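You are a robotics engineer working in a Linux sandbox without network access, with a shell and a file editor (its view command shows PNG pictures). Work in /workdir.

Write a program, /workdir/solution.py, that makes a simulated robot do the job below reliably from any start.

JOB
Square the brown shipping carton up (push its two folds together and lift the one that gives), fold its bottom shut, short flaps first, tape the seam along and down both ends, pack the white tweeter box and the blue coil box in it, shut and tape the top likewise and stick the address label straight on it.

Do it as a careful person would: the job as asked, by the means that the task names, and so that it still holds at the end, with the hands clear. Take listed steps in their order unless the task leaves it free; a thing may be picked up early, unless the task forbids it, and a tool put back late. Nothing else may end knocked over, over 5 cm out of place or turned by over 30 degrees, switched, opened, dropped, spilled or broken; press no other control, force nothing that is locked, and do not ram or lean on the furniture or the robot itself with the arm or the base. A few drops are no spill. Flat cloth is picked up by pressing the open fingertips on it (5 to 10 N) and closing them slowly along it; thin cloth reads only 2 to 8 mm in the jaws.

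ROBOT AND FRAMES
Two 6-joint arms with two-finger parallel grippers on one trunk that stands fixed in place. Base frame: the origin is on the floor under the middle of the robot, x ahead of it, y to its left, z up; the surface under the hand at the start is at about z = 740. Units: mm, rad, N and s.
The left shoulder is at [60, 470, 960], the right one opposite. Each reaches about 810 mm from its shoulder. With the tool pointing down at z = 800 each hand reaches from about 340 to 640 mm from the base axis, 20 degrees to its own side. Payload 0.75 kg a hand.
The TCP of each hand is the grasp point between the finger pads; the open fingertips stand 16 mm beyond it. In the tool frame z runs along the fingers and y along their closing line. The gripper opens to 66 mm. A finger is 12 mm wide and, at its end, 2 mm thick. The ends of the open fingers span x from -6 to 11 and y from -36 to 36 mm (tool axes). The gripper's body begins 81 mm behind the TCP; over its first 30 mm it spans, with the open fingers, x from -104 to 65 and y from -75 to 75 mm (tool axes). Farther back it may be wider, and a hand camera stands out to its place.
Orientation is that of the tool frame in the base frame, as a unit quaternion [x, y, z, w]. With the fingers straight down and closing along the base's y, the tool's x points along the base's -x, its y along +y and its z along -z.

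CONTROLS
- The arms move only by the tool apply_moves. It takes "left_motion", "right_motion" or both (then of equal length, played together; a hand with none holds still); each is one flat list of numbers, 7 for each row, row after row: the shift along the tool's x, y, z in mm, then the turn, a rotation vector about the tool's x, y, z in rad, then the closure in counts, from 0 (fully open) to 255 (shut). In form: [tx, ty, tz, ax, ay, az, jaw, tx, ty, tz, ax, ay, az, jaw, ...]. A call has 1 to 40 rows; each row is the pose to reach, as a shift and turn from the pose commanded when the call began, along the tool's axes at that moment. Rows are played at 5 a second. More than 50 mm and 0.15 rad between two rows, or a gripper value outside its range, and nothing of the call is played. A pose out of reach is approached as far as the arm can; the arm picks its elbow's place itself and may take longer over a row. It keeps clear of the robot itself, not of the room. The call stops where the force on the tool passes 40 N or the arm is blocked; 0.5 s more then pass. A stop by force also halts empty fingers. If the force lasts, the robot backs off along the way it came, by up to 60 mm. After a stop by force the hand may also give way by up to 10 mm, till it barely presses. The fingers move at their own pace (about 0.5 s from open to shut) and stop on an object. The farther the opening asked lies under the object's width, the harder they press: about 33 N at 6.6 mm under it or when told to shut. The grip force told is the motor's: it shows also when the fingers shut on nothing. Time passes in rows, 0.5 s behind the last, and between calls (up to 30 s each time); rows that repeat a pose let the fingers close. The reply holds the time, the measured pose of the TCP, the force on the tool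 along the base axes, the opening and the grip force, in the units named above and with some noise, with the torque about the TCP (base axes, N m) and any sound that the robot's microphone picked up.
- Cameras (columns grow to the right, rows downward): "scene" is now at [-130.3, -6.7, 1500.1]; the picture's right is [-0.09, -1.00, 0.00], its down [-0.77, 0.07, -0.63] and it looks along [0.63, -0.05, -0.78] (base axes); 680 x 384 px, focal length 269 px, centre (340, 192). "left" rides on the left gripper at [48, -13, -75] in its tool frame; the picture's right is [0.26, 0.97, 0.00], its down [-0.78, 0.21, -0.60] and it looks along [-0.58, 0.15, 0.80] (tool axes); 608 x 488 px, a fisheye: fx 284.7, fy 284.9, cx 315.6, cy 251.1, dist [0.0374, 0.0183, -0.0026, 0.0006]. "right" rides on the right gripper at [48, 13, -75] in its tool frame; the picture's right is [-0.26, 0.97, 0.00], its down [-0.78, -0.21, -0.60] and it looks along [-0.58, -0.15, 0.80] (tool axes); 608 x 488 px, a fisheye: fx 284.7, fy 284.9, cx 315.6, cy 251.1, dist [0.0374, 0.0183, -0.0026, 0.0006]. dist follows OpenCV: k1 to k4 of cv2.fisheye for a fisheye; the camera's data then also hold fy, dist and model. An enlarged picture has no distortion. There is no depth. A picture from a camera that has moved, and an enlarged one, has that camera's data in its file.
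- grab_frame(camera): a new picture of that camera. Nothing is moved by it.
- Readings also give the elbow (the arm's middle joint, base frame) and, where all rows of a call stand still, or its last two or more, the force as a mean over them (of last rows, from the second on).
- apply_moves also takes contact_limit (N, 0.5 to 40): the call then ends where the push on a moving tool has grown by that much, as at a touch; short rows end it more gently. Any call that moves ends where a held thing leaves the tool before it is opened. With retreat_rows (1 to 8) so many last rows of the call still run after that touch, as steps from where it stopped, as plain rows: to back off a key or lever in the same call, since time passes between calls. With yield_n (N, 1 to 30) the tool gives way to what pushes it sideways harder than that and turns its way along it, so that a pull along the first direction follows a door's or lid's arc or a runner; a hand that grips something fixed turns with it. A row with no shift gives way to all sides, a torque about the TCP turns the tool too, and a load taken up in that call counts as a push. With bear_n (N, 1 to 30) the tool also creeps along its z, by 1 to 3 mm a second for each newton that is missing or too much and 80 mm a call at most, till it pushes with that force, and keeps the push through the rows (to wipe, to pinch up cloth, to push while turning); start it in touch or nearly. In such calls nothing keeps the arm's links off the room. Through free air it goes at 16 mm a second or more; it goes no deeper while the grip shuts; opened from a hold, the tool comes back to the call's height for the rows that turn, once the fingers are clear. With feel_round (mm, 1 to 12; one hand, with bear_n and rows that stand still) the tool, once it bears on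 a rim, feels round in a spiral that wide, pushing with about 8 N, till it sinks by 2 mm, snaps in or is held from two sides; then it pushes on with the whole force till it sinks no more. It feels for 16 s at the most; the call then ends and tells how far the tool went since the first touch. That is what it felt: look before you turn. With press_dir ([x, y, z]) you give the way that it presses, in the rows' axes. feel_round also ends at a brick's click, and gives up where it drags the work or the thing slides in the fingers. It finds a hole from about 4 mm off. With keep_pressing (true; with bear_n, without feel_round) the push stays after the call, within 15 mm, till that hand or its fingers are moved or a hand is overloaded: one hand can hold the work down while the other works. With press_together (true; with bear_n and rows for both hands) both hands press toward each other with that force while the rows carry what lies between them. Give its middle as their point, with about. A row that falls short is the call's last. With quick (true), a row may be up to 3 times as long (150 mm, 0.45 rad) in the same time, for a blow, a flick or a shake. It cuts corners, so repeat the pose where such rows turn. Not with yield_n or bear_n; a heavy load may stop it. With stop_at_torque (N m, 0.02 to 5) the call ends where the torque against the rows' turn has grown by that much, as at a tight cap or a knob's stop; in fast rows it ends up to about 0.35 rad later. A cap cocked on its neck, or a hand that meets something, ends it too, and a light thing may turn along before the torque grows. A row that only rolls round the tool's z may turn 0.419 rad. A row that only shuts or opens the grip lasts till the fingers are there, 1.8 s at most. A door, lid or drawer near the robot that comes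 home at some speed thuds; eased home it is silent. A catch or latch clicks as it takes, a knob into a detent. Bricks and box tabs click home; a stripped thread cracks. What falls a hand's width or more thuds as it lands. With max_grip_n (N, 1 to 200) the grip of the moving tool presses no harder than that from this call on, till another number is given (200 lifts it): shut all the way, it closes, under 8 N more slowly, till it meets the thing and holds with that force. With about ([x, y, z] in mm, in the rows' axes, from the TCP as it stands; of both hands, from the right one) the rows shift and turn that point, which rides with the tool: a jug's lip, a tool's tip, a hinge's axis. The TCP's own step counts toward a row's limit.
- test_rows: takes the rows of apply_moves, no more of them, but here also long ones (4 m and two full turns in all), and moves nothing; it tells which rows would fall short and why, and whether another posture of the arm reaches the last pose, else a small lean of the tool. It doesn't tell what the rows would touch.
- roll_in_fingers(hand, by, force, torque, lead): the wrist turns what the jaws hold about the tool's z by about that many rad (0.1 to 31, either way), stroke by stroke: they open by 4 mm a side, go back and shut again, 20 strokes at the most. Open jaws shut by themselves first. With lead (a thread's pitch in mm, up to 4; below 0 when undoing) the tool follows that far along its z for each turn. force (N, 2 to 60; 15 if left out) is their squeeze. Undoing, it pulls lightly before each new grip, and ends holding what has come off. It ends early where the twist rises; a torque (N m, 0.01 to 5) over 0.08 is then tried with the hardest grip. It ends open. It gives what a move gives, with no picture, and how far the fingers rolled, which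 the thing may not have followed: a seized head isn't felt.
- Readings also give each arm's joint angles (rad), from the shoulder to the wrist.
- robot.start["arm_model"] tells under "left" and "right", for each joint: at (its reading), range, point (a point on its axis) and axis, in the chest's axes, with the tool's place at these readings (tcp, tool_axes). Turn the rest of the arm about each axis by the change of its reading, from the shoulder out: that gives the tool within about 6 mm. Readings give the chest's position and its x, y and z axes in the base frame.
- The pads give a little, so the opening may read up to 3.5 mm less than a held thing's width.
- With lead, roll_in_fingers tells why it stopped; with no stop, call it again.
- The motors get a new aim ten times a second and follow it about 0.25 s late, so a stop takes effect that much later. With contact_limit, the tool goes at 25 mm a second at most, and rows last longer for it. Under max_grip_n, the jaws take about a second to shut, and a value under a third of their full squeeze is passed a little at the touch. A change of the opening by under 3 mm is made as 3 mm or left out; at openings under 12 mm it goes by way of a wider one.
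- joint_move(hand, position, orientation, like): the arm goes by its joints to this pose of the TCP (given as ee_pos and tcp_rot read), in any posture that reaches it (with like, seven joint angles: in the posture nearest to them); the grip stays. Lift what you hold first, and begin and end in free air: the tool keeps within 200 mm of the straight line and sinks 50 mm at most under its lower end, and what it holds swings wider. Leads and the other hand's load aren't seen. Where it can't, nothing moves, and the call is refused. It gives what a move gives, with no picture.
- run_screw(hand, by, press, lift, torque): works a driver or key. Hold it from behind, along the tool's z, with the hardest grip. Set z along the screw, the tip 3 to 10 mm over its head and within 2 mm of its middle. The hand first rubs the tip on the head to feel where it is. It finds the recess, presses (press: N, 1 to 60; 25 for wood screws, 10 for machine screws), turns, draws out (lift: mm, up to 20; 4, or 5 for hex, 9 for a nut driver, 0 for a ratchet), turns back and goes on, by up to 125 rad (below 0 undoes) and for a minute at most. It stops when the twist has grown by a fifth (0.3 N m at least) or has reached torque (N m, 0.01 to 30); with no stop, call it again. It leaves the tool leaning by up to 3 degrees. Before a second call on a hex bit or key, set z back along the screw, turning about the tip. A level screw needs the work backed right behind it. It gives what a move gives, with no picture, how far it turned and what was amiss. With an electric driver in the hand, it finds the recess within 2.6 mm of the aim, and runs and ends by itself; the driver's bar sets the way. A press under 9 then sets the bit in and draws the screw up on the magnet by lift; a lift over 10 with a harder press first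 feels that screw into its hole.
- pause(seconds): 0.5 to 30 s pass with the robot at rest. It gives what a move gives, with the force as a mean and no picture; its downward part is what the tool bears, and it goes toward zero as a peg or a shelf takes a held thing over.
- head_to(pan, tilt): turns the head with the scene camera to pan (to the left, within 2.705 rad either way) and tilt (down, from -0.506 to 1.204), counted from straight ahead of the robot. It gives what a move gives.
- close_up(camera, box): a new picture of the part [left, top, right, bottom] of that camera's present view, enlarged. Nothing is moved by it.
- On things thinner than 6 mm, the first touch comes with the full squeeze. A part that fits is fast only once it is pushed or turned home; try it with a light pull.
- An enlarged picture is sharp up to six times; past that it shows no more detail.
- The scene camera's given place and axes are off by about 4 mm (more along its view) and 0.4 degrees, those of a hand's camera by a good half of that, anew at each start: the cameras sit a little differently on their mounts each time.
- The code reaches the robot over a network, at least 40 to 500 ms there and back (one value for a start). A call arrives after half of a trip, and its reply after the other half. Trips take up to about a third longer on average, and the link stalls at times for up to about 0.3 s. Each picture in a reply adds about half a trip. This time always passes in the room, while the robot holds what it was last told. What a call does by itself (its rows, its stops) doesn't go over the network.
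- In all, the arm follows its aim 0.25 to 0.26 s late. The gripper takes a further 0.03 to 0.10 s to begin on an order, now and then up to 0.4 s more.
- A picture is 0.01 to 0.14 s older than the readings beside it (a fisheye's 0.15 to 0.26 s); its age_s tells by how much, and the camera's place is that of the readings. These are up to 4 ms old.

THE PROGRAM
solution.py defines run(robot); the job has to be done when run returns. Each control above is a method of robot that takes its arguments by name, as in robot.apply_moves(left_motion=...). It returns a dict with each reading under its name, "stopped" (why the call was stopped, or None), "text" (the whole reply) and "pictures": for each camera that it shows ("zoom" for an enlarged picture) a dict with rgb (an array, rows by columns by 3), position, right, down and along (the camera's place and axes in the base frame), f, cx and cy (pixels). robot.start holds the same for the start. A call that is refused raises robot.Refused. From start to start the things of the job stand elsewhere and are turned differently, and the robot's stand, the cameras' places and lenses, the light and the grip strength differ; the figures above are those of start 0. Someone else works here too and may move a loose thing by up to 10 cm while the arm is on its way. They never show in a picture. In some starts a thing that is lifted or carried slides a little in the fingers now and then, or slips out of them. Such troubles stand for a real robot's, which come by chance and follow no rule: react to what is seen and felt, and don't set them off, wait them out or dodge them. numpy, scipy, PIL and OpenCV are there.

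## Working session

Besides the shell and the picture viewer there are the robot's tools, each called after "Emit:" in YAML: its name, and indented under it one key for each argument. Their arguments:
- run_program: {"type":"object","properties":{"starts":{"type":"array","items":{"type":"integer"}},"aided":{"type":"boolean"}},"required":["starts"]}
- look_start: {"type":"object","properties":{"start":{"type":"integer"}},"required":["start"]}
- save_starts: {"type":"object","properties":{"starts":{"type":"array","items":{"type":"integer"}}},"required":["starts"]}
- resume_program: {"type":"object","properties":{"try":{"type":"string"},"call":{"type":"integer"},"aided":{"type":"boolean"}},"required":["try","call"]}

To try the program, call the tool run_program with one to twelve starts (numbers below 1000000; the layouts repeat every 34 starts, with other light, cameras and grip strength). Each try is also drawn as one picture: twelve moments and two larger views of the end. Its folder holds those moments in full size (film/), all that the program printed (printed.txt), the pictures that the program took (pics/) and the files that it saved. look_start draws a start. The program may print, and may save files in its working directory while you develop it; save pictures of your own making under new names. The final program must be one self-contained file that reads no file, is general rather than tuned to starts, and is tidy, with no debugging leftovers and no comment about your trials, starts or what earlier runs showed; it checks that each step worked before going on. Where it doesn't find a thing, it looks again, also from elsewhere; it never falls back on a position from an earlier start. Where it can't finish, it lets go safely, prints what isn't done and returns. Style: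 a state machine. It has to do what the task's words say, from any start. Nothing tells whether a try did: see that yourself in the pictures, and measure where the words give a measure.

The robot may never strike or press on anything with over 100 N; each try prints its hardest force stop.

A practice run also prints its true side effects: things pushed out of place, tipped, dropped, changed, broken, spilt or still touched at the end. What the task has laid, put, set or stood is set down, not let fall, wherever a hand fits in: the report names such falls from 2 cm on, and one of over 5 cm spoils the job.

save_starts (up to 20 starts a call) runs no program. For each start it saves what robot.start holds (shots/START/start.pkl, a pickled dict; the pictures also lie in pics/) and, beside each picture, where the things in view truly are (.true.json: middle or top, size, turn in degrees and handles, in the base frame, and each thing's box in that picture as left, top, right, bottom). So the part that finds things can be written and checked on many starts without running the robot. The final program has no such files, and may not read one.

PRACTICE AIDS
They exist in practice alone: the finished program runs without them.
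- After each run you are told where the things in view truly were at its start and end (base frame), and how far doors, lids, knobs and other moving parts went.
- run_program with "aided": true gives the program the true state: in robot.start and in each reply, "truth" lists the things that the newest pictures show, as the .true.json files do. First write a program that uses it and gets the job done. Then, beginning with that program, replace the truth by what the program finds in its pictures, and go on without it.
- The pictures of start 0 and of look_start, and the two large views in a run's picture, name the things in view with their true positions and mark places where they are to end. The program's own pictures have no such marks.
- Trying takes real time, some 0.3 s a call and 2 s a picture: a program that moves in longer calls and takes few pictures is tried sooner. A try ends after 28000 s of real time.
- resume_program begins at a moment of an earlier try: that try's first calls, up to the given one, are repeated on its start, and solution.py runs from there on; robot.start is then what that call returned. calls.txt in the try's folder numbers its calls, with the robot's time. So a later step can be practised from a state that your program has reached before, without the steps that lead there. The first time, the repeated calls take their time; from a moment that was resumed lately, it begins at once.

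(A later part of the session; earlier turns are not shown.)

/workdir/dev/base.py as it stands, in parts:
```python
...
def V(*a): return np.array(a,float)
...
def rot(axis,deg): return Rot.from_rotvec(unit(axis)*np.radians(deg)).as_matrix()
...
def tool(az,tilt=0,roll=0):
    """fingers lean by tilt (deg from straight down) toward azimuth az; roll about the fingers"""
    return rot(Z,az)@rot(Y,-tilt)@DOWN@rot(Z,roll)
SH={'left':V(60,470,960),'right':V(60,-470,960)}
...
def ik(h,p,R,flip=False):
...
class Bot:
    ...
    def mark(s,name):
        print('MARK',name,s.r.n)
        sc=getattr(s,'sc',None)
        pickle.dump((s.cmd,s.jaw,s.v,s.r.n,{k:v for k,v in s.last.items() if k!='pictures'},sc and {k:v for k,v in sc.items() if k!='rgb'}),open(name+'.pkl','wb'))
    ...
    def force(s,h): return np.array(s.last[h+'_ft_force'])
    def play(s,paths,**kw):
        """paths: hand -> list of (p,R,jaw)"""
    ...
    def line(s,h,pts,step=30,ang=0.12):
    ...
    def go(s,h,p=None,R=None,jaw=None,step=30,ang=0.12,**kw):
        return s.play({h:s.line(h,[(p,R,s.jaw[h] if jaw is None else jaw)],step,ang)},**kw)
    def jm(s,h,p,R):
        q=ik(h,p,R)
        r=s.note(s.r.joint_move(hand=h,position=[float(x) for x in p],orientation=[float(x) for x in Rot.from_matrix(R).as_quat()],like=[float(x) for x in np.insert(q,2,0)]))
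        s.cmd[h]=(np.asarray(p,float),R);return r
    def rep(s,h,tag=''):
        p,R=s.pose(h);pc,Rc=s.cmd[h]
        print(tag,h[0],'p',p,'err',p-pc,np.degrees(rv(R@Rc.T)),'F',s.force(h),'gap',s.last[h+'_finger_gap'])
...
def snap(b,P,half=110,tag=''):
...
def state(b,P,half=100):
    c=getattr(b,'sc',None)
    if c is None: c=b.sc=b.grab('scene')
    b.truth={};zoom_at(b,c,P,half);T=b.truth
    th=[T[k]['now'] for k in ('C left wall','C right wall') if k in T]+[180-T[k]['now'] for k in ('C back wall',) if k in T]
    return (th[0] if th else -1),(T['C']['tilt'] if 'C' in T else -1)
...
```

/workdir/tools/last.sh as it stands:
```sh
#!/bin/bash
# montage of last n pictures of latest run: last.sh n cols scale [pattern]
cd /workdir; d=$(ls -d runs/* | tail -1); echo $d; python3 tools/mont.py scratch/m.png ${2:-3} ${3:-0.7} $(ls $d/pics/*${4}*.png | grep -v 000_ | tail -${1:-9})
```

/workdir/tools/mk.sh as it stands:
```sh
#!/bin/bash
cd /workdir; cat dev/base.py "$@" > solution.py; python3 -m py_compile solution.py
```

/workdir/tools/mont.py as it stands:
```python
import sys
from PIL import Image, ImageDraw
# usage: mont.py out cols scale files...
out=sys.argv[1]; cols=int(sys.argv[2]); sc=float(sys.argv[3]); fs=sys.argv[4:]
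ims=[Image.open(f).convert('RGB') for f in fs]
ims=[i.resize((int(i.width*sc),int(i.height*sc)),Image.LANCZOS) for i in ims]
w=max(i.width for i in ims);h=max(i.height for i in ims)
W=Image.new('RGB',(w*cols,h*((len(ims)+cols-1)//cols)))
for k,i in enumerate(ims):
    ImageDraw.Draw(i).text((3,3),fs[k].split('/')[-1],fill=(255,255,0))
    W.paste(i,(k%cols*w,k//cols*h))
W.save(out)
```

Emit:
resume_program:
  try: "014_start27"
  call: 25
  aided: true

```text
start 27: the program ran to its end; ended at 68 s after 20 calls; force stops 1, the hardest at 40 N; side effects: ship carton right is still touched; picture: runs/015_start27/film.png
truly, at the start (base frame, mm): brown shipping carton middle [383.0, -249.0, 742.0], turned -73.0 degrees; white tweeter box middle [339.0, 22.0, 769.0], turned 93.0 degrees; brown shipping carton inside top [340.0, -262.0, 818.0], turned -73.0 degrees; blue coil box middle [330.0, 111.0, 765.0], turned 97.0 degrees; address label middle [507.0, 14.0, 815.0], turned -123.0 degrees; orange parts tray middle [335.0, 66.0, 746.0], turned 95.0 degrees; label feeder middle [529.0, -1.0, 777.0], turned -123.0 degrees; brown shipping carton back wall middle [427.0, -392.0, 751.0], turned to 178.0 degrees (shut 90.0, open 0.0); brown shipping carton back top flap middle [512.0, -365.0, 751.0], turned to 0.0 degrees (shut 90.0, open 0.0); brown shipping carton back bottom flap middle [343.0, -418.0, 751.0], turned to 0.0 degrees (shut 90.0, open 0.0); brown shipping carton left top flap middle [453.0, -190.0, 748.0], turned to 0.0 degrees (shut 90.0, open 0.0); brown shipping carton left wall middle [372.0, -215.0, 748.0], turned to 2.0 degrees (shut 90.0, open 0.0); brown shipping carton front top flap middle [467.0, -222.0, 742.0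], turned to 0.0 degrees (shut 90.0, open 0.0); brown shipping carton front bottom flap middle [298.0, -275.0, 742.0], turned to 0.0 degrees (shut 90.0, open 0.0); red tape gun middle [460.0, -595.0, 769.0], turned 10.0 degrees; brown shipping carton left bottom flap middle [291.0, -241.0, 748.0], turned to 0.0 degrees (shut 90.0, open 0.0)
truly, at the end (base frame, mm): brown shipping carton middle [412.0, -329.0, 796.0], turned -71.0 degrees; white tweeter box middle [335.0, 42.0, 769.0], turned 78.0 degrees; blue coil box middle [331.0, 111.0, 765.0], turned 97.0 degrees; address label middle [507.0, 14.0, 815.0], turned -123.0 degrees; brown shipping carton back wall middle [376.0, -225.0, 903.0], turned to 73.6 degrees (shut 90.0, open 0.0); brown shipping carton right wall middle [425.0, -369.0, 906.0], turned to 106.4 degrees (shut 90.0, open 0.0); brown shipping carton back bottom flap middle [292.0, -254.0, 903.0], turned to 0.0 degrees (shut 90.0, open 0.0); brown shipping carton right bottom flap middle [345.0, -396.0, 905.0], turned to 0.0 degrees (shut 90.0, open 0.0); brown shipping carton back top flap middle [460.0, -196.0, 903.0], turned to 0.0 degrees (shut 90.0, open 0.0); brown shipping carton right top flap middle [506.0, -341.0, 905.0], turned to 0.0 degrees (shut 90.0, open 0.0); brown shipping carton front bottom flap middle [328.0, -358.0, 796.0], turned to 0.6 degrees (shut 90.0, open 0.0); brown shipping carton front top flap middle [496.0, -300.0, 796.0], turned to 0.1 degrees (shut 90.0, open 0.0); brown shipping carton left wall middle [362.0, -186.0, 794.0], turned to 106.4 degrees (shut 90.0, open 0.0); brown shipping carton left bottom flap middle [282.0, -213.0, 794.0], turned to -0.0 degrees (shut 90.0, open 0.0); brown shipping carton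 left top flap middle [442.0, -158.0, 794.0], turned to -0.0 degrees (shut 90.0, open 0.0); orange parts tray middle [335.0, 67.0, 746.0], turned 95.0 degrees
truly, parts that move: brown shipping carton back wall turns from 90 (shut) to 0 (open) degrees: 178 at the start, 45 to 178 on the way, 73.6 at the end; brown shipping carton back top flap turns from 90 (shut) to 0 (open) degrees: 0 at the start, 0 to 0 on the way, 0 at the end; brown shipping carton back bottom flap turns from 90 (shut) to 0 (open) degrees: 0 at the start, 0 to 0 on the way, 0 at the end; brown shipping carton left top flap turns from 90 (shut) to 0 (open) degrees: 0 at the start, 0 to 0 on the way, -0 at the end; brown shipping carton left wall turns from 90 (shut) to 0 (open) degrees: 2 at the start, 2 to 135 on the way, 106.4 at the end; brown shipping carton front top flap turns from 90 (shut) to 0 (open) degrees: 0 at the start, 0 to 0.1 on the way, 0.1 at the end; brown shipping carton front bottom flap turns from 90 (shut) to 0 (open) degrees: 0 at the start, 0 to 0.6 on the way, 0.6 at the end; brown shipping carton left bottom flap turns from 90 (shut) to 0 (open) degrees: 0 at the start, 0 to 0 on the way, -0 at the end
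 r p [ 400.4 -339.9  916.3] err [  0.3 -11.6   0.2] [-1.   0.  -0.7] F [ -7.2 -11.9   8.8] gap 66.0
-3 r p [ 401.1 -339.4  916.3] err [  1.  -11.1   3.2] [-1.1 -0.1 -0.7] F [ -6.5 -11.8  14.4] gap 66.0
-6 r p [ 401.8 -339.3  916. ] err [  1.7 -11.    5.9] [-1.1 -0.3 -0.8] F [ -0.8 -10.6  21.9] gap 66.0
(86.6, 0) [-4.  -5.1 22.4]
(95, 105) (109.3, 0) [-3.   0.7 15.9] [384.0, -244.0, 742.0]
(115, 125) (131.2, 0) [-0.4  1.1  9.4] [386.0, -247.0, 742.0]
(135,) (135.0, 0) [ -7.2 -14.8  23.8] [387.0, -243.0, 742.0]
STOP stopped in row 3 (right hand): the force on the tool passed its limit at 40 N (the reading
(145,) (135.0, 0) [-1.  -0.9  2.9] [388.0, -239.0, 742.0]
(130, 115) (128.9, 1) [11.8  6.5 -5. ] [393.0, -265.0, 744.0]
(100,) (122.7, 2) [ 9.7  5.  -5.3] [400.0, -290.0, 746.0]
(104.5, 24)
(106.4, 30)
MARK sq 45
```

```bash
cd /workdir; tools/last.sh 6 3 0.7 zoom
cat > dev/e10.py <<'E'
def run(robot):
    b=Bot(robot,'014_start27/up');L,R='left','right'
    u,c,yaw,D=[b.v[k] for k in ('u','c','yaw','D')];v=np.cross(Z,u)
    RR=b.cmd[R][1];off=V(0,-33,16);pl,RL=b.cmd[L]
    def arc(th,push=0,dz=0):
        t=np.radians(th);return D+150*np.cos(t)*u+Z*(150*np.sin(t)+dz)-u*push-RR@off
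    b.go(R,arc(86,3,-4),step=5)
    b.play({L:b.line(L,[(pl-u*10+Z*8,RL),(pl-u*100+Z*120,RL),(pl-u*200+Z*250,RL)],step=15)});print(state(b,c+70*u+Z*50),b.force(R))
    for top in (92,100,108,116,124):
        b.play({R:b.line(R,[(arc(a,3,-6),None) for a in range(90,top+1,2)][::2]+[(arc(top,3,-6),None)],step=10)})
        print(top,state(b,c+Z*50),b.force(R),b.truth['C']['centre'],end=' ')
        # back along the arc, only the outer pad touching
        b.play({R:b.line(R,[(arc(a,3,-6),None) for a in range(top,84,-4)],step=10)})
        print('back',state(b,c+Z*50),b.force(R))
        b.go(R,arc(86,3,5),step=4);s=state(b,c+Z*50);print('  loose',s,b.force(R),b.truth['C']['centre'])
        b.go(R,arc(86,3,-4),step=4)
E
tools/mk.sh dev/e10.py
```

```text
runs/015_start27
```

View /workdir/scratch/m.png

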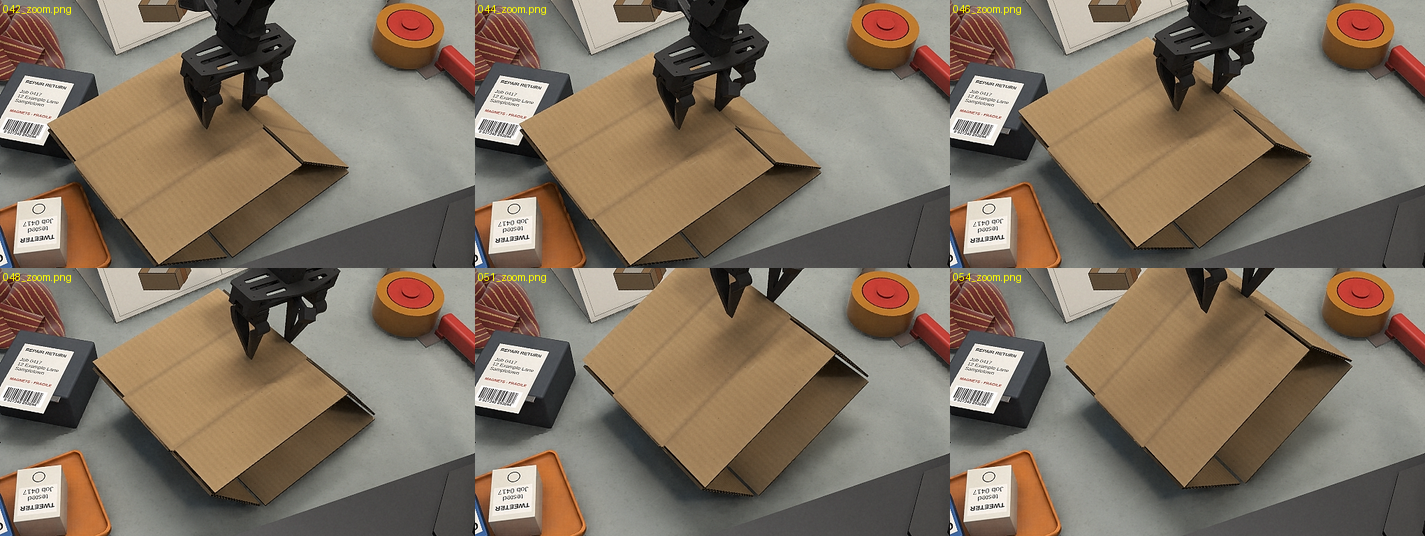

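Emit:
resume_program:
  try: "014_start27"
  call: 25
  aided: true

```text
start 27: the program ran to its end; ended at 77 s after 38 calls; force stops 0; side effects: none; picture: runs/016_start27/film.png
truly, at the start (base frame, mm): brown shipping carton middle [383.0, -249.0, 742.0], turned -73.0 degrees; white tweeter box middle [339.0, 22.0, 769.0], turned 93.0 degrees; brown shipping carton inside top [340.0, -262.0, 818.0], turned -73.0 degrees; blue coil box middle [330.0, 111.0, 765.0], turned 97.0 degrees; address label middle [507.0, 14.0, 815.0], turned -123.0 degrees; orange parts tray middle [335.0, 66.0, 746.0], turned 95.0 degrees; label feeder middle [529.0, -1.0, 777.0], turned -123.0 degrees; brown shipping carton back wall middle [427.0, -392.0, 751.0], turned to 178.0 degrees (shut 90.0, open 0.0); brown shipping carton back top flap middle [512.0, -365.0, 751.0], turned to 0.0 degrees (shut 90.0, open 0.0); brown shipping carton back bottom flap middle [343.0, -418.0, 751.0], turned to 0.0 degrees (shut 90.0, open 0.0); brown shipping carton left top flap middle [453.0, -190.0, 748.0], turned to 0.0 degrees (shut 90.0, open 0.0); brown shipping carton left wall middle [372.0, -215.0, 748.0], turned to 2.0 degrees (shut 90.0, open 0.0); brown shipping carton front top flap middle [467.0, -222.0, 742.0], turned to 0.0 degrees (shut 90.0, open 0.0); brown shipping carton front bottom flap middle [298.0, -275.0, 742.0], turned to 0.0 degrees (shut 90.0, open 0.0); red tape gun middle [460.0, -595.0, 769.0], turned 10.0 degrees; brown shipping carton left bottom flap middle [291.0, -241.0, 748.0], turned to 0.0 degrees (shut 90.0, open 0.0)
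truly, at the end (base frame, mm): brown shipping carton middle [363.0, -180.0, 742.0], turned -73.0 degrees; white tweeter box middle [334.0, 41.0, 769.0], turned 76.0 degrees; brown shipping carton inside top [320.0, -193.0, 818.0], turned -73.0 degrees; blue coil box middle [330.0, 111.0, 765.0], turned 97.0 degrees; address label middle [507.0, 14.0, 815.0], turned -123.0 degrees; brown shipping carton back wall middle [396.0, -289.0, 844.0], turned to 139.2 degrees (shut 90.0, open 0.0); brown shipping carton back bottom flap middle [311.0, -315.0, 844.0], turned to 0.0 degrees (shut 90.0, open 0.0); brown shipping carton back top flap middle [481.0, -263.0, 844.0], turned to 0.0 degrees (shut 90.0, open 0.0); brown shipping carton right bottom flap middle [330.0, -366.0, 791.0], turned to -0.0 degrees (shut 90.0, open 0.0); brown shipping carton left wall middle [347.0, -128.0, 794.0], turned to 40.8 degrees (shut 90.0, open 0.0); brown shipping carton front bottom flap middle [278.0, -206.0, 742.0], turned to 0.4 degrees (shut 90.0, open 0.0); brown shipping carton front top flap middle [448.0, -155.0, 742.0], turned to 0.1 degrees (shut 90.0, open 0.0); brown shipping carton left bottom flap middle [266.0, -153.0, 794.0], turned to 0.0 degrees (shut 90.0, open 0.0); orange parts tray middle [335.0, 66.0, 746.0], turned 95.0 degrees; brown shipping carton left top flap middle [428.0, -104.0, 794.0], turned to 0.0 degrees (shut 90.0, open 0.0); red tape gun middle [461.0, -604.0, 769.0], turned 8.0 degrees
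truly, parts that move: brown shipping carton back wall turns from 90 (shut) to 0 (open) degrees: 178 at the start, 85.8 to 178 on the way, 139.2 at the end; brown shipping carton back top flap turns from 90 (shut) to 0 (open) degrees: 0 at the start, 0 to 0 on the way, 0 at the end; brown shipping carton back bottom flap turns from 90 (shut) to 0 (open) degrees: 0 at the start, 0 to 0 on the way, 0 at the end; brown shipping carton left top flap turns from 90 (shut) to 0 (open) degrees: 0 at the start, 0 to 0 on the way, 0 at the end; brown shipping carton left wall turns from 90 (shut) to 0 (open) degrees: 2 at the start, 2 to 94.2 on the way, 40.8 at the end; brown shipping carton front top flap turns from 90 (shut) to 0 (open) degrees: 0 at the start, 0 to 0.1 on the way, 0.1 at the end; brown shipping carton front bottom flap turns from 90 (shut) to 0 (open) degrees: 0 at the start, 0 to 0.4 on the way, 0.4 at the end; brown shipping carton left bottom flap turns from 90 (shut) to 0 (open) degrees: 0 at the start, 0 to 0 on the way, 0 at the end
(86.7, 0) [-3.4 -5.  19.4]
92 (94.2, 0) [-3.6 -2.9 18.2] [383.0, -244.0, 742.0] back (91.4, 0) [-4.8 -1.6 21.7]
  loose (87.6, 0) [-13.1  -3.3   0. ] [381.0, -242.0, 742.0]
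100 (40.8, 0) [ 3.  -0.4  5.6] [363.0, -180.0, 742.0] back (40.8, 0) [3.7 2.2 2. ]
  loose (40.8, 0) [-5.7 -0.5 -7.6] [363.0, -180.0, 742.0]
108 (40.8, 0) [ 0.  -0.5  5.3] [363.0, -180.0, 742.0] back (40.8, 0) [ 5.2  3.1 -3.1]
  loose (40.8, 0) [-2.   0.6 -9.6] [363.0, -180.0, 742.0]
116 (40.8, 0) [ 1.1 -0.2  5.6] [363.0, -180.0, 742.0] back (40.8, 0) [10.8  4.9 -5.3]
  loose (40.8, 0) [-1.9  0.7 -9.4] [363.0, -180.0, 742.0]
124 (40.8, 0) [-1.8 -2.4  4.1] [363.0, -180.0, 742.0] back (40.8, 0) [10.6  3.8 -3.8]
  loose (40.8, 0) [-2.8 -0.2 -9.7] [363.0, -180.0, 742.0]
```

```bash
cd /workdir; cat > dev/e10.py <<'E'
def run(robot):
    b=Bot(robot,'014_start27/up');L,R='left','right'
    u,c,yaw,D=[b.v[k] for k in ('u','c','yaw','D')];v=np.cross(Z,u)
    RR=b.cmd[R][1];off=V(0,-33,16);pl,RL=b.cmd[L]
    def arc(th,push=0,dz=0):
        t=np.radians(th);return D+150*np.cos(t)*u+Z*(150*np.sin(t)+dz)-u*push-RR@off
    b.go(R,arc(86,3,-4),step=5)
    b.play({L:b.line(L,[(pl-u*10+Z*8,RL),(pl-u*100+Z*120,RL),(pl-u*200+Z*250,RL)],step=15)});print(state(b,c+70*u+Z*50),b.force(R))
    for hold in (1,30):
        b.play({R:b.line(R,[(arc(a,3,-6),None) for a in (90,95,100,105,110,115,120,125,130,132)],step=10)})
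        b.r.pause(seconds=hold)
        print(hold,state(b,c+Z*50),b.force(R),b.truth['C']['centre'],end=' ')
        b.play({R:b.line(R,[(arc(a,3,2),None) for a in (125,115,105,95,90)],step=10)})
        print('back',state(b,c+Z*50),b.force(R),b.truth['C']['centre'])
        b.play({R:b.line(R,[(arc(a,3,8),None) for a in (85,80,75)]+[(arc(75,0,50),None)],step=10)})
        s=state(b,c+Z*50);print('  loose',s,b.force(R),b.truth['C']['centre'])
        b.r.pause(seconds=20);s=state(b,c+Z*50);print('  later',s)
        b.mark('sq%d'%hold)
        D=V(*b.truth['C']['centre'][:2],743)+113*u
        if hold==1:
            b.go(R,arc(s[0]-3,0,20),step=8);b.go(R,arc(s[0]-3,3,-3),step=4);print(state(b,c+Z*50),b.force(R))
E
tools/mk.sh dev/e10.py
```

```text
(no output)
```

Emit:
resume_program:
  try: "014_start27"
  call: 25
  aided: true

```text
start 27: the program ran to its end; ended at 133 s after 24 calls; force stops 0; side effects: none; picture: runs/017_start27/film.png
truly, at the start (base frame, mm): brown shipping carton middle [383.0, -249.0, 742.0], turned -73.0 degrees; white tweeter box middle [339.0, 22.0, 769.0], turned 93.0 degrees; brown shipping carton inside top [340.0, -262.0, 818.0], turned -73.0 degrees; blue coil box middle [330.0, 111.0, 765.0], turned 97.0 degrees; address label middle [507.0, 14.0, 815.0], turned -123.0 degrees; orange parts tray middle [335.0, 66.0, 746.0], turned 95.0 degrees; label feeder middle [529.0, -1.0, 777.0], turned -123.0 degrees; brown shipping carton back wall middle [427.0, -392.0, 751.0], turned to 178.0 degrees (shut 90.0, open 0.0); brown shipping carton back top flap middle [512.0, -365.0, 751.0], turned to 0.0 degrees (shut 90.0, open 0.0); brown shipping carton back bottom flap middle [343.0, -418.0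, 751.0], turned to 0.0 degrees (shut 90.0, open 0.0); brown shipping carton left top flap middle [453.0, -190.0, 748.0], turned to 0.0 degrees (shut 90.0, open 0.0); brown shipping carton left wall middle [372.0, -215.0, 748.0], turned to 2.0 degrees (shut 90.0, open 0.0); brown shipping carton front top flap middle [467.0, -222.0, 742.0], turned to 0.0 degrees (shut 90.0, open 0.0); brown shipping carton front bottom flap middle [298.0, -275.0, 742.0], turned to 0.0 degrees (shut 90.0, open 0.0); red tape gun middle [460.0, -595.0, 769.0], turned 10.0 degrees; brown shipping carton left bottom flap middle [291.0, -241.0, 748.0], turned to 0.0 degrees (shut 90.0, open 0.0)
truly, at the end (base frame, mm): brown shipping carton middle [381.0, -255.0, 742.0], turned -72.0 degrees; white tweeter box middle [334.0, 41.0, 769.0], turned 76.0 degrees; blue coil box middle [330.0, 111.0, 765.0], turned 97.0 degrees; address label middle [507.0, 14.0, 815.0], turned -123.0 degrees; brown shipping carton right wall middle [416.0, -365.0, 819.0], turned to 87.2 degrees (shut 90.0, open 0.0); brown shipping carton back wall middle [383.0, -262.0, 895.0], turned to 92.8 degrees (shut 90.0, open 0.0); brown shipping carton right top flap middle [497.0, -340.0, 818.0], turned to 0.0 degrees (shut 90.0, open 0.0); brown shipping carton right bottom flap middle [335.0, -391.0, 818.0], turned to 0.0 degrees (shut 90.0, open 0.0); brown shipping carton back top flap middle [468.0, -235.0, 895.0], turned to 0.0 degrees (shut 90.0, open 0.0); brown shipping carton back bottom flap middle [299.0, -289.0, 895.0], turned to 0.0 degrees (shut 90.0, open 0.0); orange parts tray middle [335.0, 66.0, 746.0], turned 95.0 degrees; brown shipping carton front top flap middle [466.0, -228.0, 742.0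], turned to 0.1 degrees (shut 90.0, open 0.0); brown shipping carton front bottom flap middle [296.0, -282.0, 742.0], turned to 0.0 degrees (shut 90.0, open 0.0); brown shipping carton left wall middle [348.0, -152.0, 819.0], turned to 87.2 degrees (shut 90.0, open 0.0); brown shipping carton left top flap middle [429.0, -126.0, 819.0], turned to -0.0 degrees (shut 90.0, open 0.0); brown shipping carton left bottom flap middle [267.0, -178.0, 819.0], turned to -0.0 degrees (shut 90.0, open 0.0)
truly, parts that move: brown shipping carton back wall turns from 90 (shut) to 0 (open) degrees: 178 at the start, 45 to 178 on the way, 92.8 at the end; brown shipping carton back top flap turns from 90 (shut) to 0 (open) degrees: 0 at the start, 0 to 0 on the way, 0 at the end; brown shipping carton back bottom flap turns from 90 (shut) to 0 (open) degrees: 0 at the start, 0 to 0 on the way, 0 at the end; brown shipping carton left top flap turns from 90 (shut) to 0 (open) degrees: 0 at the start, 0 to 0 on the way, -0 at the end; brown shipping carton left wall turns from 90 (shut) to 0 (open) degrees: 2 at the start, 2 to 135 on the way, 87.2 at the end; brown shipping carton front top flap turns from 90 (shut) to 0 (open) degrees: 0 at the start, 0 to 0.1 on the way, 0.1 at the end; brown shipping carton front bottom flap turns from 90 (shut) to 0 (open) degrees: 0 at the start, 0 to 0 on the way, 0 at the end; brown shipping carton left bottom flap turns from 90 (shut) to 0 (open) degrees: 0 at the start, 0 to 0 on the way, -0 at the end
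(86.7, 0) [-3.4 -5.  19.4]
1 (135.0, 0) [-1.1 -5.  14.1] [385.0, -245.0, 742.0] back (102.3, 0) [-8.8  1.5  6.5] [387.0, -262.0, 742.0]
  loose (85.0, 0) [-0.4  0.8 -9.5] [388.0, -262.0, 742.0]
  later (85.0, 0)
MARK sq1 37
(85.0, 0) [4.4 0.4 6.1]
30 (132.1, 0) [4.7 0.1 7. ] [384.0, -248.0, 742.0] back (92.9, 0) [-4.7 -0.5 -3.8] [381.0, -255.0, 742.0]
  loose (87.2, 0) [-2.3  1.1 -9.5] [381.0, -255.0, 742.0]
  later (87.2, 0)
MARK sq30 49
```

```bash
cd /workdir
cat > dev/e11.py <<'E'
def squeeze_turn(b,cen,u,half,hc,deg,cen2,al=35,over=11,lift=150):
    """cen: centre of body; contact hc above it; turn by deg about u"""
    az=np.degrees(np.arctan2(u[1],u[0]));P={}
    def pose(h,c,a,g):
        s=-1 if h=='left' else 1
        R=rot(u,a-deg/2)@tool(az if s<0 else az+180,90-al)
        t=c+s*u*(half+g)+rot(u,a)@(Z*hc)
        return t-16*R[:,2],R,0
    for h in SH:
        p,R,j=pose(h,cen,0,30);print(h,ik(h,p,R),ik(h,*pose(h,cen2,deg,0)[:2]));b.jm(h,p+Z*130+(-1 if h=='left' else 1)*u*20,R)
    b.play({h:b.line(h,[pose(h,cen,0,30),pose(h,cen,0,8)],20) for h in SH})
    for h in SH:b.rep(h)
    b.play({h:b.line(h,[pose(h,cen,0,-over)],4) for h in SH})
    for h in SH:b.rep(h)
    top=cen.copy();top[2]=740+lift;top2=cen2.copy();top2[2]=740+lift
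    b.play({h:[pose(h,cen+(top-cen)*k/6,0,-over) for k in range(1,7)] for h in SH});snap(b,cen,130)
    b.play({h:[pose(h,top+(top2-top)*k/20,deg*k/20,-over) for k in range(1,21)] for h in SH});snap(b,cen,130)
    for h in SH:b.rep(h)
    b.play({h:[pose(h,top2+(cen2-top2)*k/6,deg,-over) for k in range(1,7)] for h in SH});snap(b,cen,130)
    for h in SH:b.rep(h)
    b.play({h:b.line(h,[pose(h,cen2,deg,25)],6) for h in SH});snap(b,cen,130)
    b.play({h:b.line(h,[(pose(h,cen2,deg,70)[0]+Z*150,None)],20) for h in SH})
def run(robot):
    b=Bot(robot,'017_start27/sq30');L,R='left','right'
    state(b,V(380,-250,800));C=b.truth['C'];yaw=C['yaw'];u=rot(Z,yaw)@X;v=np.cross(Z,u)
    cen=V(*C['centre'][:2],818)+u*3
    b.go(R,b.cmd[R][0]+Z*60+u*60)
    squeeze_turn(b,cen,u,113,20,-90,V(370,-200,867))
    snap(b,cen,130);print(b.truth['C'])
    b.mark('stood')
E
tools/mk.sh dev/e11.py
```

```text
(no output)
```

Emit:
resume_program:
  try: "017_start27"
  call: 49
  aided: true

```text
start 27: the program ran to its end; ended at 159 s after 16 calls; force stops 0; side effects: none; picture: runs/018_start27/film.png
truly, at the start (base frame, mm): brown shipping carton middle [383.0, -249.0, 742.0], turned -73.0 degrees; white tweeter box middle [339.0, 22.0, 769.0], turned 93.0 degrees; brown shipping carton inside top [340.0, -262.0, 818.0], turned -73.0 degrees; blue coil box middle [330.0, 111.0, 765.0], turned 97.0 degrees; address label middle [507.0, 14.0, 815.0], turned -123.0 degrees; orange parts tray middle [335.0, 66.0, 746.0], turned 95.0 degrees; label feeder middle [529.0, -1.0, 777.0], turned -123.0 degrees; brown shipping carton back wall middle [427.0, -392.0, 751.0], turned to 178.0 degrees (shut 90.0, open 0.0); brown shipping carton back top flap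 middle [512.0, -365.0, 751.0], turned to 0.0 degrees (shut 90.0, open 0.0); brown shipping carton back bottom flap middle [343.0, -418.0, 751.0], turned to 0.0 degrees (shut 90.0, open 0.0); brown shipping carton left top flap middle [453.0, -190.0, 748.0], turned to 0.0 degrees (shut 90.0, open 0.0); brown shipping carton left wall middle [372.0, -215.0, 748.0], turned to 2.0 degrees (shut 90.0, open 0.0); brown shipping carton front top flap middle [467.0, -222.0, 742.0], turned to 0.0 degrees (shut 90.0, open 0.0); brown shipping carton front bottom flap middle [298.0, -275.0, 742.0], turned to 0.0 degrees (shut 90.0, open 0.0); red tape gun middle [460.0, -595.0, 769.0], turned 10.0 degrees; brown shipping carton left bottom flap middle [291.0, -241.0, 748.0], turned to 0.0 degrees (shut 90.0, open 0.0)
truly, at the end (base frame, mm): brown shipping carton middle [355.0, -185.0, 742.0], turned -77.0 degrees; white tweeter box middle [334.0, 41.0, 769.0], turned 76.0 degrees; blue coil box middle [330.0, 111.0, 765.0], turned 97.0 degrees; address label middle [507.0, 14.0, 815.0], turned -123.0 degrees; brown shipping carton left wall middle [332.0, -86.0, 818.0], turned to 82.6 degrees (shut 90.0, open 0.0); brown shipping carton right wall middle [383.0, -303.0, 818.0], turned to 82.6 degrees (shut 90.0, open 0.0); brown shipping carton right top flap middle [466.0, -284.0, 818.0], turned to 0.0 degrees (shut 90.0, open 0.0); brown shipping carton left top flap middle [414.0, -66.0, 818.0], turned to -0.0 degrees (shut 90.0, open 0.0); brown shipping carton left bottom flap middle [249.0, -105.0, 818.0], turned to -0.0 degrees (shut 90.0, open 0.0); brown shipping carton right bottom flap middle [300.0, -323.0, 818.0], turned to 0.0 degrees (shut 90.0, open 0.0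); brown shipping carton back wall middle [360.0, -204.0, 894.0], turned to 97.4 degrees (shut 90.0, open 0.0); brown shipping carton back top flap middle [446.0, -183.0, 894.0], turned to 0.0 degrees (shut 90.0, open 0.0); orange parts tray middle [335.0, 66.0, 746.0], turned 95.0 degrees; brown shipping carton back bottom flap middle [273.0, -224.0, 894.0], turned to 0.0 degrees (shut 90.0, open 0.0); brown shipping carton front top flap middle [442.0, -165.0, 742.0], turned to 0.7 degrees (shut 90.0, open 0.0); brown shipping carton front bottom flap middle [269.0, -206.0, 742.0], turned to -0.0 degrees (shut 90.0, open 0.0)
truly, parts that move: brown shipping carton back wall turns from 90 (shut) to 0 (open) degrees: 178 at the start, 45 to 178 on the way, 97.4 at the end; brown shipping carton back top flap turns from 90 (shut) to 0 (open) degrees: 0 at the start, 0 to 0 on the way, 0 at the end; brown shipping carton back bottom flap turns from 90 (shut) to 0 (open) degrees: 0 at the start, 0 to 0 on the way, 0 at the end; brown shipping carton left top flap turns from 90 (shut) to 0 (open) degrees: 0 at the start, 0 to 0 on the way, -0 at the end; brown shipping carton left wall turns from 90 (shut) to 0 (open) degrees: 2 at the start, 2 to 135 on the way, 82.6 at the end; brown shipping carton front top flap turns from 90 (shut) to 0 (open) degrees: 0 at the start, 0 to 0.7 on the way, 0.7 at the end; brown shipping carton front bottom flap turns from 90 (shut) to 0 (open) degrees: 0 at the start, 0 to 0 on the way, -0 at the end; brown shipping carton left bottom flap turns from 90 (shut) to 0 (open) degrees: 0 at the start, 0 to 0 on the way, -0 at the end
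left [ 1.3  0.8  1.5 -2.1  0.5  1.5] [ 0.8  0.7  1.5  1.6  0.8 -1.2]
right [-0.3  0.5  2.1  1.2  1.3  2.8] [ 0.1  0.8  1.4  0.8  1.8 -1.6]
 l p [ 332.6 -127.3  835. ] err [-1.7  5.  -9.5] [ 1.   0.2 -0.1] F [-6.5 15.9  6.3] gap 65.6
 r p [ 416.9 -389.5  840.5] err [-0.3 -2.1 -4. ] [-0.   0.6  0.3] F [ 8.1 -4.3 -0.8] gap 66.0
 l p [ 340.8 -144.7  833.6] err [  0.6   5.7 -10.9] [1.  0.3 0.1] F [-6.8 18.8  7.1] gap 65.6
 r p [ 409.9 -371.6  835.3] err [-1.4 -2.3 -9.2] [ 0.2  1.7 -0.1] F [11.8 -6.5 -9.7] gap 66.0
SNAP  lw=56 rw=56 th=56 C ([382, -239, 791], -69, 27) I [328, -223, 859]
SNAP  lw=60 rw=60 th=60 C ([346, -187, 781], -81, 21) I [298, -167, 853]
 l p [359.9 -81.6 892.3] err [ 0.3  0.7 -4.2] [ 0.5 -0.7 -0.4] F [ 0.1 -0.4  4.3] gap 65.6
 r p [ 428.1 -305.2  890.6] err [-2.7 -3.9 -5.9] [-0.  -0.9 -0.4] F [-18.   -2.4   3. ] gap 66.0
SNAP  lw=59 rw=59 th=59 C ([345, -187, 780], -81, 21) I [297, -167, 852]
 l p [359.6 -81.3 868.5] err [-0.  1. -5.] [0.7 0.1 0. ] F [ 0.3 -0.8  5. ] gap 65.6
 r p [ 427.7 -304.2  869.8] err [-3.1 -2.9 -3.7] [ 0.2 -0.4 -0.5] F [-15.5  -4.    3.7] gap 66.0
SNAP  lw=83 rw=83 th=83 C ([355, -185, 742], -77, 0) I None
SNAP  lw=83 rw=83 th=83 C ([355, -185, 742], -77, 0) I None
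{'name': 'brown shipping carton', 'centre': [355.0, -185.0, 742.0], 'size': [220.0, 101.0, 4.0], 'yaw': -77.0, 'tilt': 0, 'foot_top_z': [740.0, 744.0]}
MARK stood 65
```

```bash
cd /workdir; tools/last.sh 6 3 0.7 zoom
```

```text
runs/018_start27
```

View /workdir/scratch/m.png

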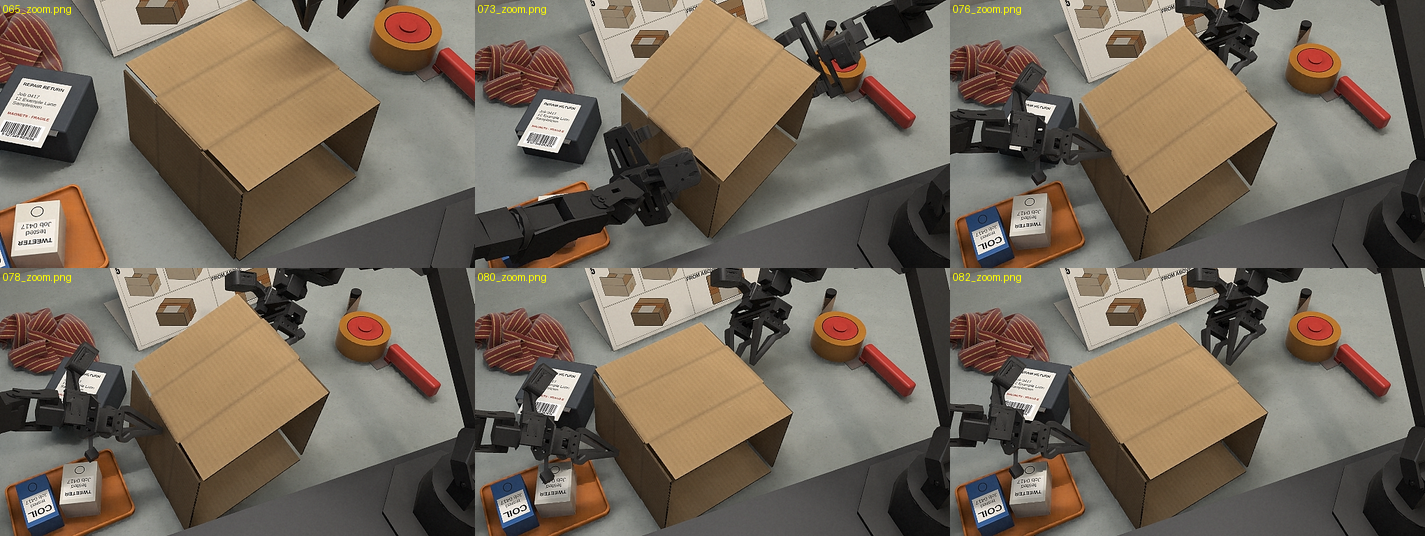

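```bash
cd /workdir; python3 - <<'E'
s=open('dev/e11.py').read()
s=s.replace("""    b.play({h:b.line(h,[pose(h,cen,0,-over)],4) for h in SH})
    for h in SH:b.rep(h)
""","""    def lag(): return [(b.cmd[h][0]-b.pose(h)[0])@u*(1 if h=='left' else -1) for h in SH]
    l0=sum(lag())
    for over in range(0,40,4):
        b.play({h:b.line(h,[pose(h,cen,0,-over)],4) for h in SH})
        print(over,np.array(lag()),'%.0f %.0f'%(b.force('left')@u,b.force('right')@u),end='|')
        if sum(lag())-l0>9: break
    print();snap(b,cen,100)
""")
open('dev/e11.py','w').write(s)
E
tools/mk.sh dev/e11.py
```

```text
(no output)
```

Emit:
resume_program:
  try: "017_start27"
  call: 49
  aided: true

```text
start 27: the program ran to its end; ended at 158 s after 17 calls; force stops 0; side effects: ship carton right top is still touched; picture: runs/019_start27/film.png
truly, at the start (base frame, mm): brown shipping carton middle [383.0, -249.0, 742.0], turned -73.0 degrees; white tweeter box middle [339.0, 22.0, 769.0], turned 93.0 degrees; brown shipping carton inside top [340.0, -262.0, 818.0], turned -73.0 degrees; blue coil box middle [330.0, 111.0, 765.0], turned 97.0 degrees; address label middle [507.0, 14.0, 815.0], turned -123.0 degrees; orange parts tray middle [335.0, 66.0, 746.0], turned 95.0 degrees; label feeder middle [529.0, -1.0, 777.0], turned -123.0 degrees; brown shipping carton back wall middle [427.0, -392.0, 751.0], turned to 178.0 degrees (shut 90.0, open 0.0); brown shipping carton back top flap middle [512.0, -365.0, 751.0], turned to 0.0 degrees (shut 90.0, open 0.0); brown shipping carton back bottom flap middle [343.0, -418.0, 751.0], turned to 0.0 degrees (shut 90.0, open 0.0); brown shipping carton left top flap middle [453.0, -190.0, 748.0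], turned to 0.0 degrees (shut 90.0, open 0.0); brown shipping carton left wall middle [372.0, -215.0, 748.0], turned to 2.0 degrees (shut 90.0, open 0.0); brown shipping carton front top flap middle [467.0, -222.0, 742.0], turned to 0.0 degrees (shut 90.0, open 0.0); brown shipping carton front bottom flap middle [298.0, -275.0, 742.0], turned to 0.0 degrees (shut 90.0, open 0.0); red tape gun middle [460.0, -595.0, 769.0], turned 10.0 degrees; brown shipping carton left bottom flap middle [291.0, -241.0, 748.0], turned to 0.0 degrees (shut 90.0, open 0.0)
truly, at the end (base frame, mm): brown shipping carton middle [385.0, -317.0, 744.0], turned -75.0 degrees; white tweeter box middle [334.0, 41.0, 769.0], turned 76.0 degrees; brown shipping carton inside top [345.0, -328.0, 823.0], turned -75.0 degrees; blue coil box middle [330.0, 111.0, 765.0], turned 97.0 degrees; address label middle [507.0, 14.0, 815.0], turned -123.0 degrees; brown shipping carton right wall middle [402.0, -372.0, 800.0], turned to 135.0 degrees (shut 90.0, open 0.0); brown shipping carton right top flap middle [484.0, -350.0, 796.0], turned to -0.1 degrees (shut 90.0, open 0.0); brown shipping carton left wall middle [344.0, -158.0, 798.0], turned to 135.0 degrees (shut 90.0, open 0.0); brown shipping carton back wall middle [362.0, -213.0, 854.0], turned to 45.0 degrees (shut 90.0, open 0.0); brown shipping carton back top flap middle [447.0, -190.0, 849.0], turned to 0.0 degrees (shut 90.0, open 0.0); brown shipping carton left top flap middle [426.0, -136.0, 794.0], turned to 0.9 degrees (shut 90.0, open 0.0); brown shipping carton right bottom flap middle [320.0, -395.0, 804.0], turned to 0.0 degrees (shut 90.0, open 0.0); orange parts tray middle [335.0, 66.0, 746.0], turned 95.0 degrees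; brown shipping carton left bottom flap middle [262.0, -180.0, 802.0], turned to 0.0 degrees (shut 90.0, open 0.0); brown shipping carton back bottom flap middle [276.0, -236.0, 858.0], turned to 0.0 degrees (shut 90.0, open 0.0); brown shipping carton front bottom flap middle [299.0, -340.0, 748.0], turned to 0.0 degrees (shut 90.0, open 0.0)
truly, parts that move: brown shipping carton back wall turns from 90 (shut) to 0 (open) degrees: 178 at the start, 45 to 178 on the way, 45 at the end; brown shipping carton back top flap turns from 90 (shut) to 0 (open) degrees: 0 at the start, 0 to 0 on the way, 0 at the end; brown shipping carton back bottom flap turns from 90 (shut) to 0 (open) degrees: 0 at the start, 0 to 0 on the way, 0 at the end; brown shipping carton left top flap turns from 90 (shut) to 0 (open) degrees: 0 at the start, 0 to 0.9 on the way, 0.9 at the end; brown shipping carton left wall turns from 90 (shut) to 0 (open) degrees: 2 at the start, 2 to 135 on the way, 135 at the end; brown shipping carton front top flap turns from 90 (shut) to 0 (open) degrees: 0 at the start, 0 to 0 on the way, 0 at the end; brown shipping carton front bottom flap turns from 90 (shut) to 0 (open) degrees: 0 at the start, 0 to 0 on the way, 0 at the end; brown shipping carton left bottom flap turns from 90 (shut) to 0 (open) degrees: 0 at the start, 0 to 0 on the way, 0 at the end
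left [ 1.3  0.8  1.5 -2.1  0.5  1.5] [ 0.8  0.7  1.5  1.6  0.8 -1.2]
right [-0.3  0.5  2.1  1.2  1.3  2.8] [ 0.1  0.8  1.4  0.8  1.8 -1.6]
 l p [ 332.1 -128.2  834.9] err [-2.2  4.1 -9.6] [ 1.2  0.3 -0.3] F [-6.7 15.9  6.3] gap 65.6
 r p [ 416.7 -389.7  840.3] err [-0.5 -2.3 -4.2] [ 0.1  0.7 -0.1] F [ 8.2 -4.4 -1. ] gap 66.0
0 [7.8 8.2] -29 16|
SNAP  lw=88 rw=88 th=88 C ([381, -254, 744], -72, 1) I None
SNAP  lw=92 rw=92 th=92 C ([386, -260, 742], -79, 0) I None
SNAP  lw=130 rw=130 th=130 C ([379, -300, 742], -74, 0) I None
 l p [355.5 -72.1 892.6] err [-0.7 -0.2 -3.9] [ 0.7 -0.5 -0.2] F [ 1.2 -2.8  4.2] gap 65.6
 r p [ 431.6 -313.   895.2] err [-2.6 -1.3 -1.3] [ 1.4 -3.3 -0.3] F [-18.    0.8   4.9] gap 66.0
SNAP  lw=135 rw=135 th=135 C ([380, -308, 743], -75, 1) I [339, -320, 820]
 l p [354.9 -71.5 868.8] err [-1.3  0.4 -4.7] [1.  0.1 0.2] F [-0.4 -1.5  4.9] gap 65.6
 r p [ 433.1 -312.4  885.8] err [-1.1 -0.7 12.3] [ 2.4 -3.7  0.1] F [-16.7  -4.   19.4] gap 63.8
SNAP  lw=135 rw=135 th=135 C ([384, -317, 744], -75, 3) I [345, -327, 823]
SNAP  lw=135 rw=135 th=135 C ([385, -317, 744], -75, 3) I [345, -328, 823]
{'name': 'brown shipping carton', 'centre': [385.0, -317.0, 744.0], 'size': [220.0, 101.0, 4.0], 'yaw': -75.0, 'tilt': 3, 'foot_top_z': [740.0, 748.0]}
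MARK stood 66
```

```bash
cd /workdir; tools/last.sh 6 3 0.7 zoom
```

```text
runs/019_start27
```

View /workdir/scratch/m.png

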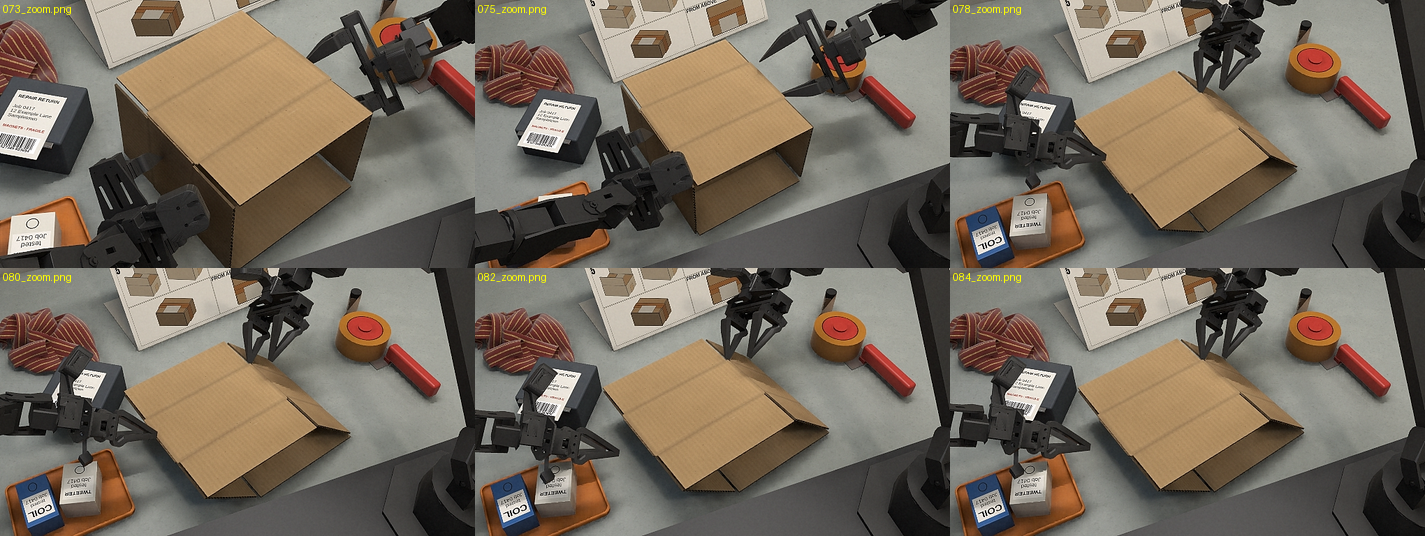

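```bash
cd /workdir; python3 tools/mont.py scratch/m.png 2 1.2 runs/019_start27/pics/073_zoom.png runs/019_start27/pics/075_zoom.png; ls runs/019_start27/film; tail -22 runs/019_start27/calls.txt | cut -c1-150
```

```text
00_133s.png
01_133s.png
02_142s.png
03_142s.png
04_142s.png
05_142s.png
06_153s.png
07_153s.png
08_153s.png
09_153s.png
10_158s.png
11_158s.png
45 109.2 s close_up
46 112.2 s apply_moves
47 112.3 s close_up
48 133.1 s pause
49 133.2 s close_up
50 133.4 s close_up
51 134.8 s apply_moves
52 137.8 s joint_move
53 142.2 s joint_move
54 144.7 s apply_moves
55 145.9 s apply_moves
56 146.1 s close_up
57 148.0 s apply_moves
58 148.2 s close_up
59 153.0 s apply_moves
60 153.2 s close_up
61 155.1 s apply_moves
62 155.3 s close_up
63 157.1 s apply_moves
64 157.3 s close_up
65 158.2 s apply_moves
66 158.3 s close_up
```

View /workdir/scratch/m.png

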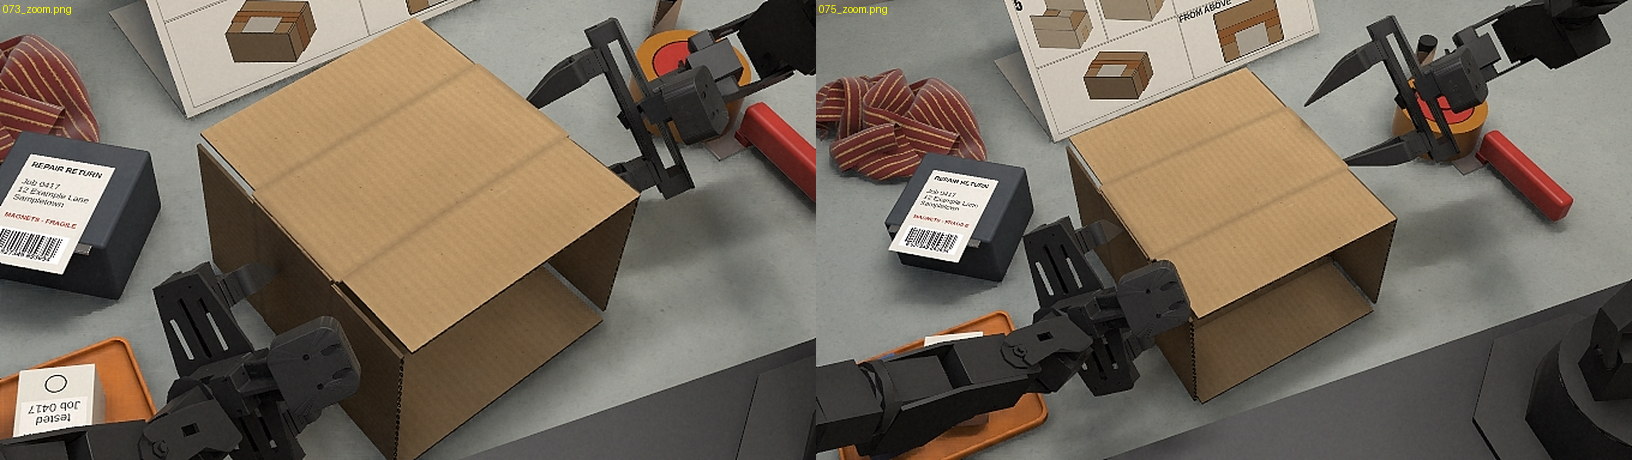

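```bash
cd /workdir; python3 - <<'E'
s=open('dev/e11.py').read()
s=s.replace("for over in range(0,40,4):","for over in range(0,26,4):").replace("""end='|')
        if sum(lag())-l0>9: break""","""state(b,cen),end='|')""")
open('dev/e11.py','w').write(s)
E
tools/mk.sh dev/e11.py
```

```text
(no output)
```

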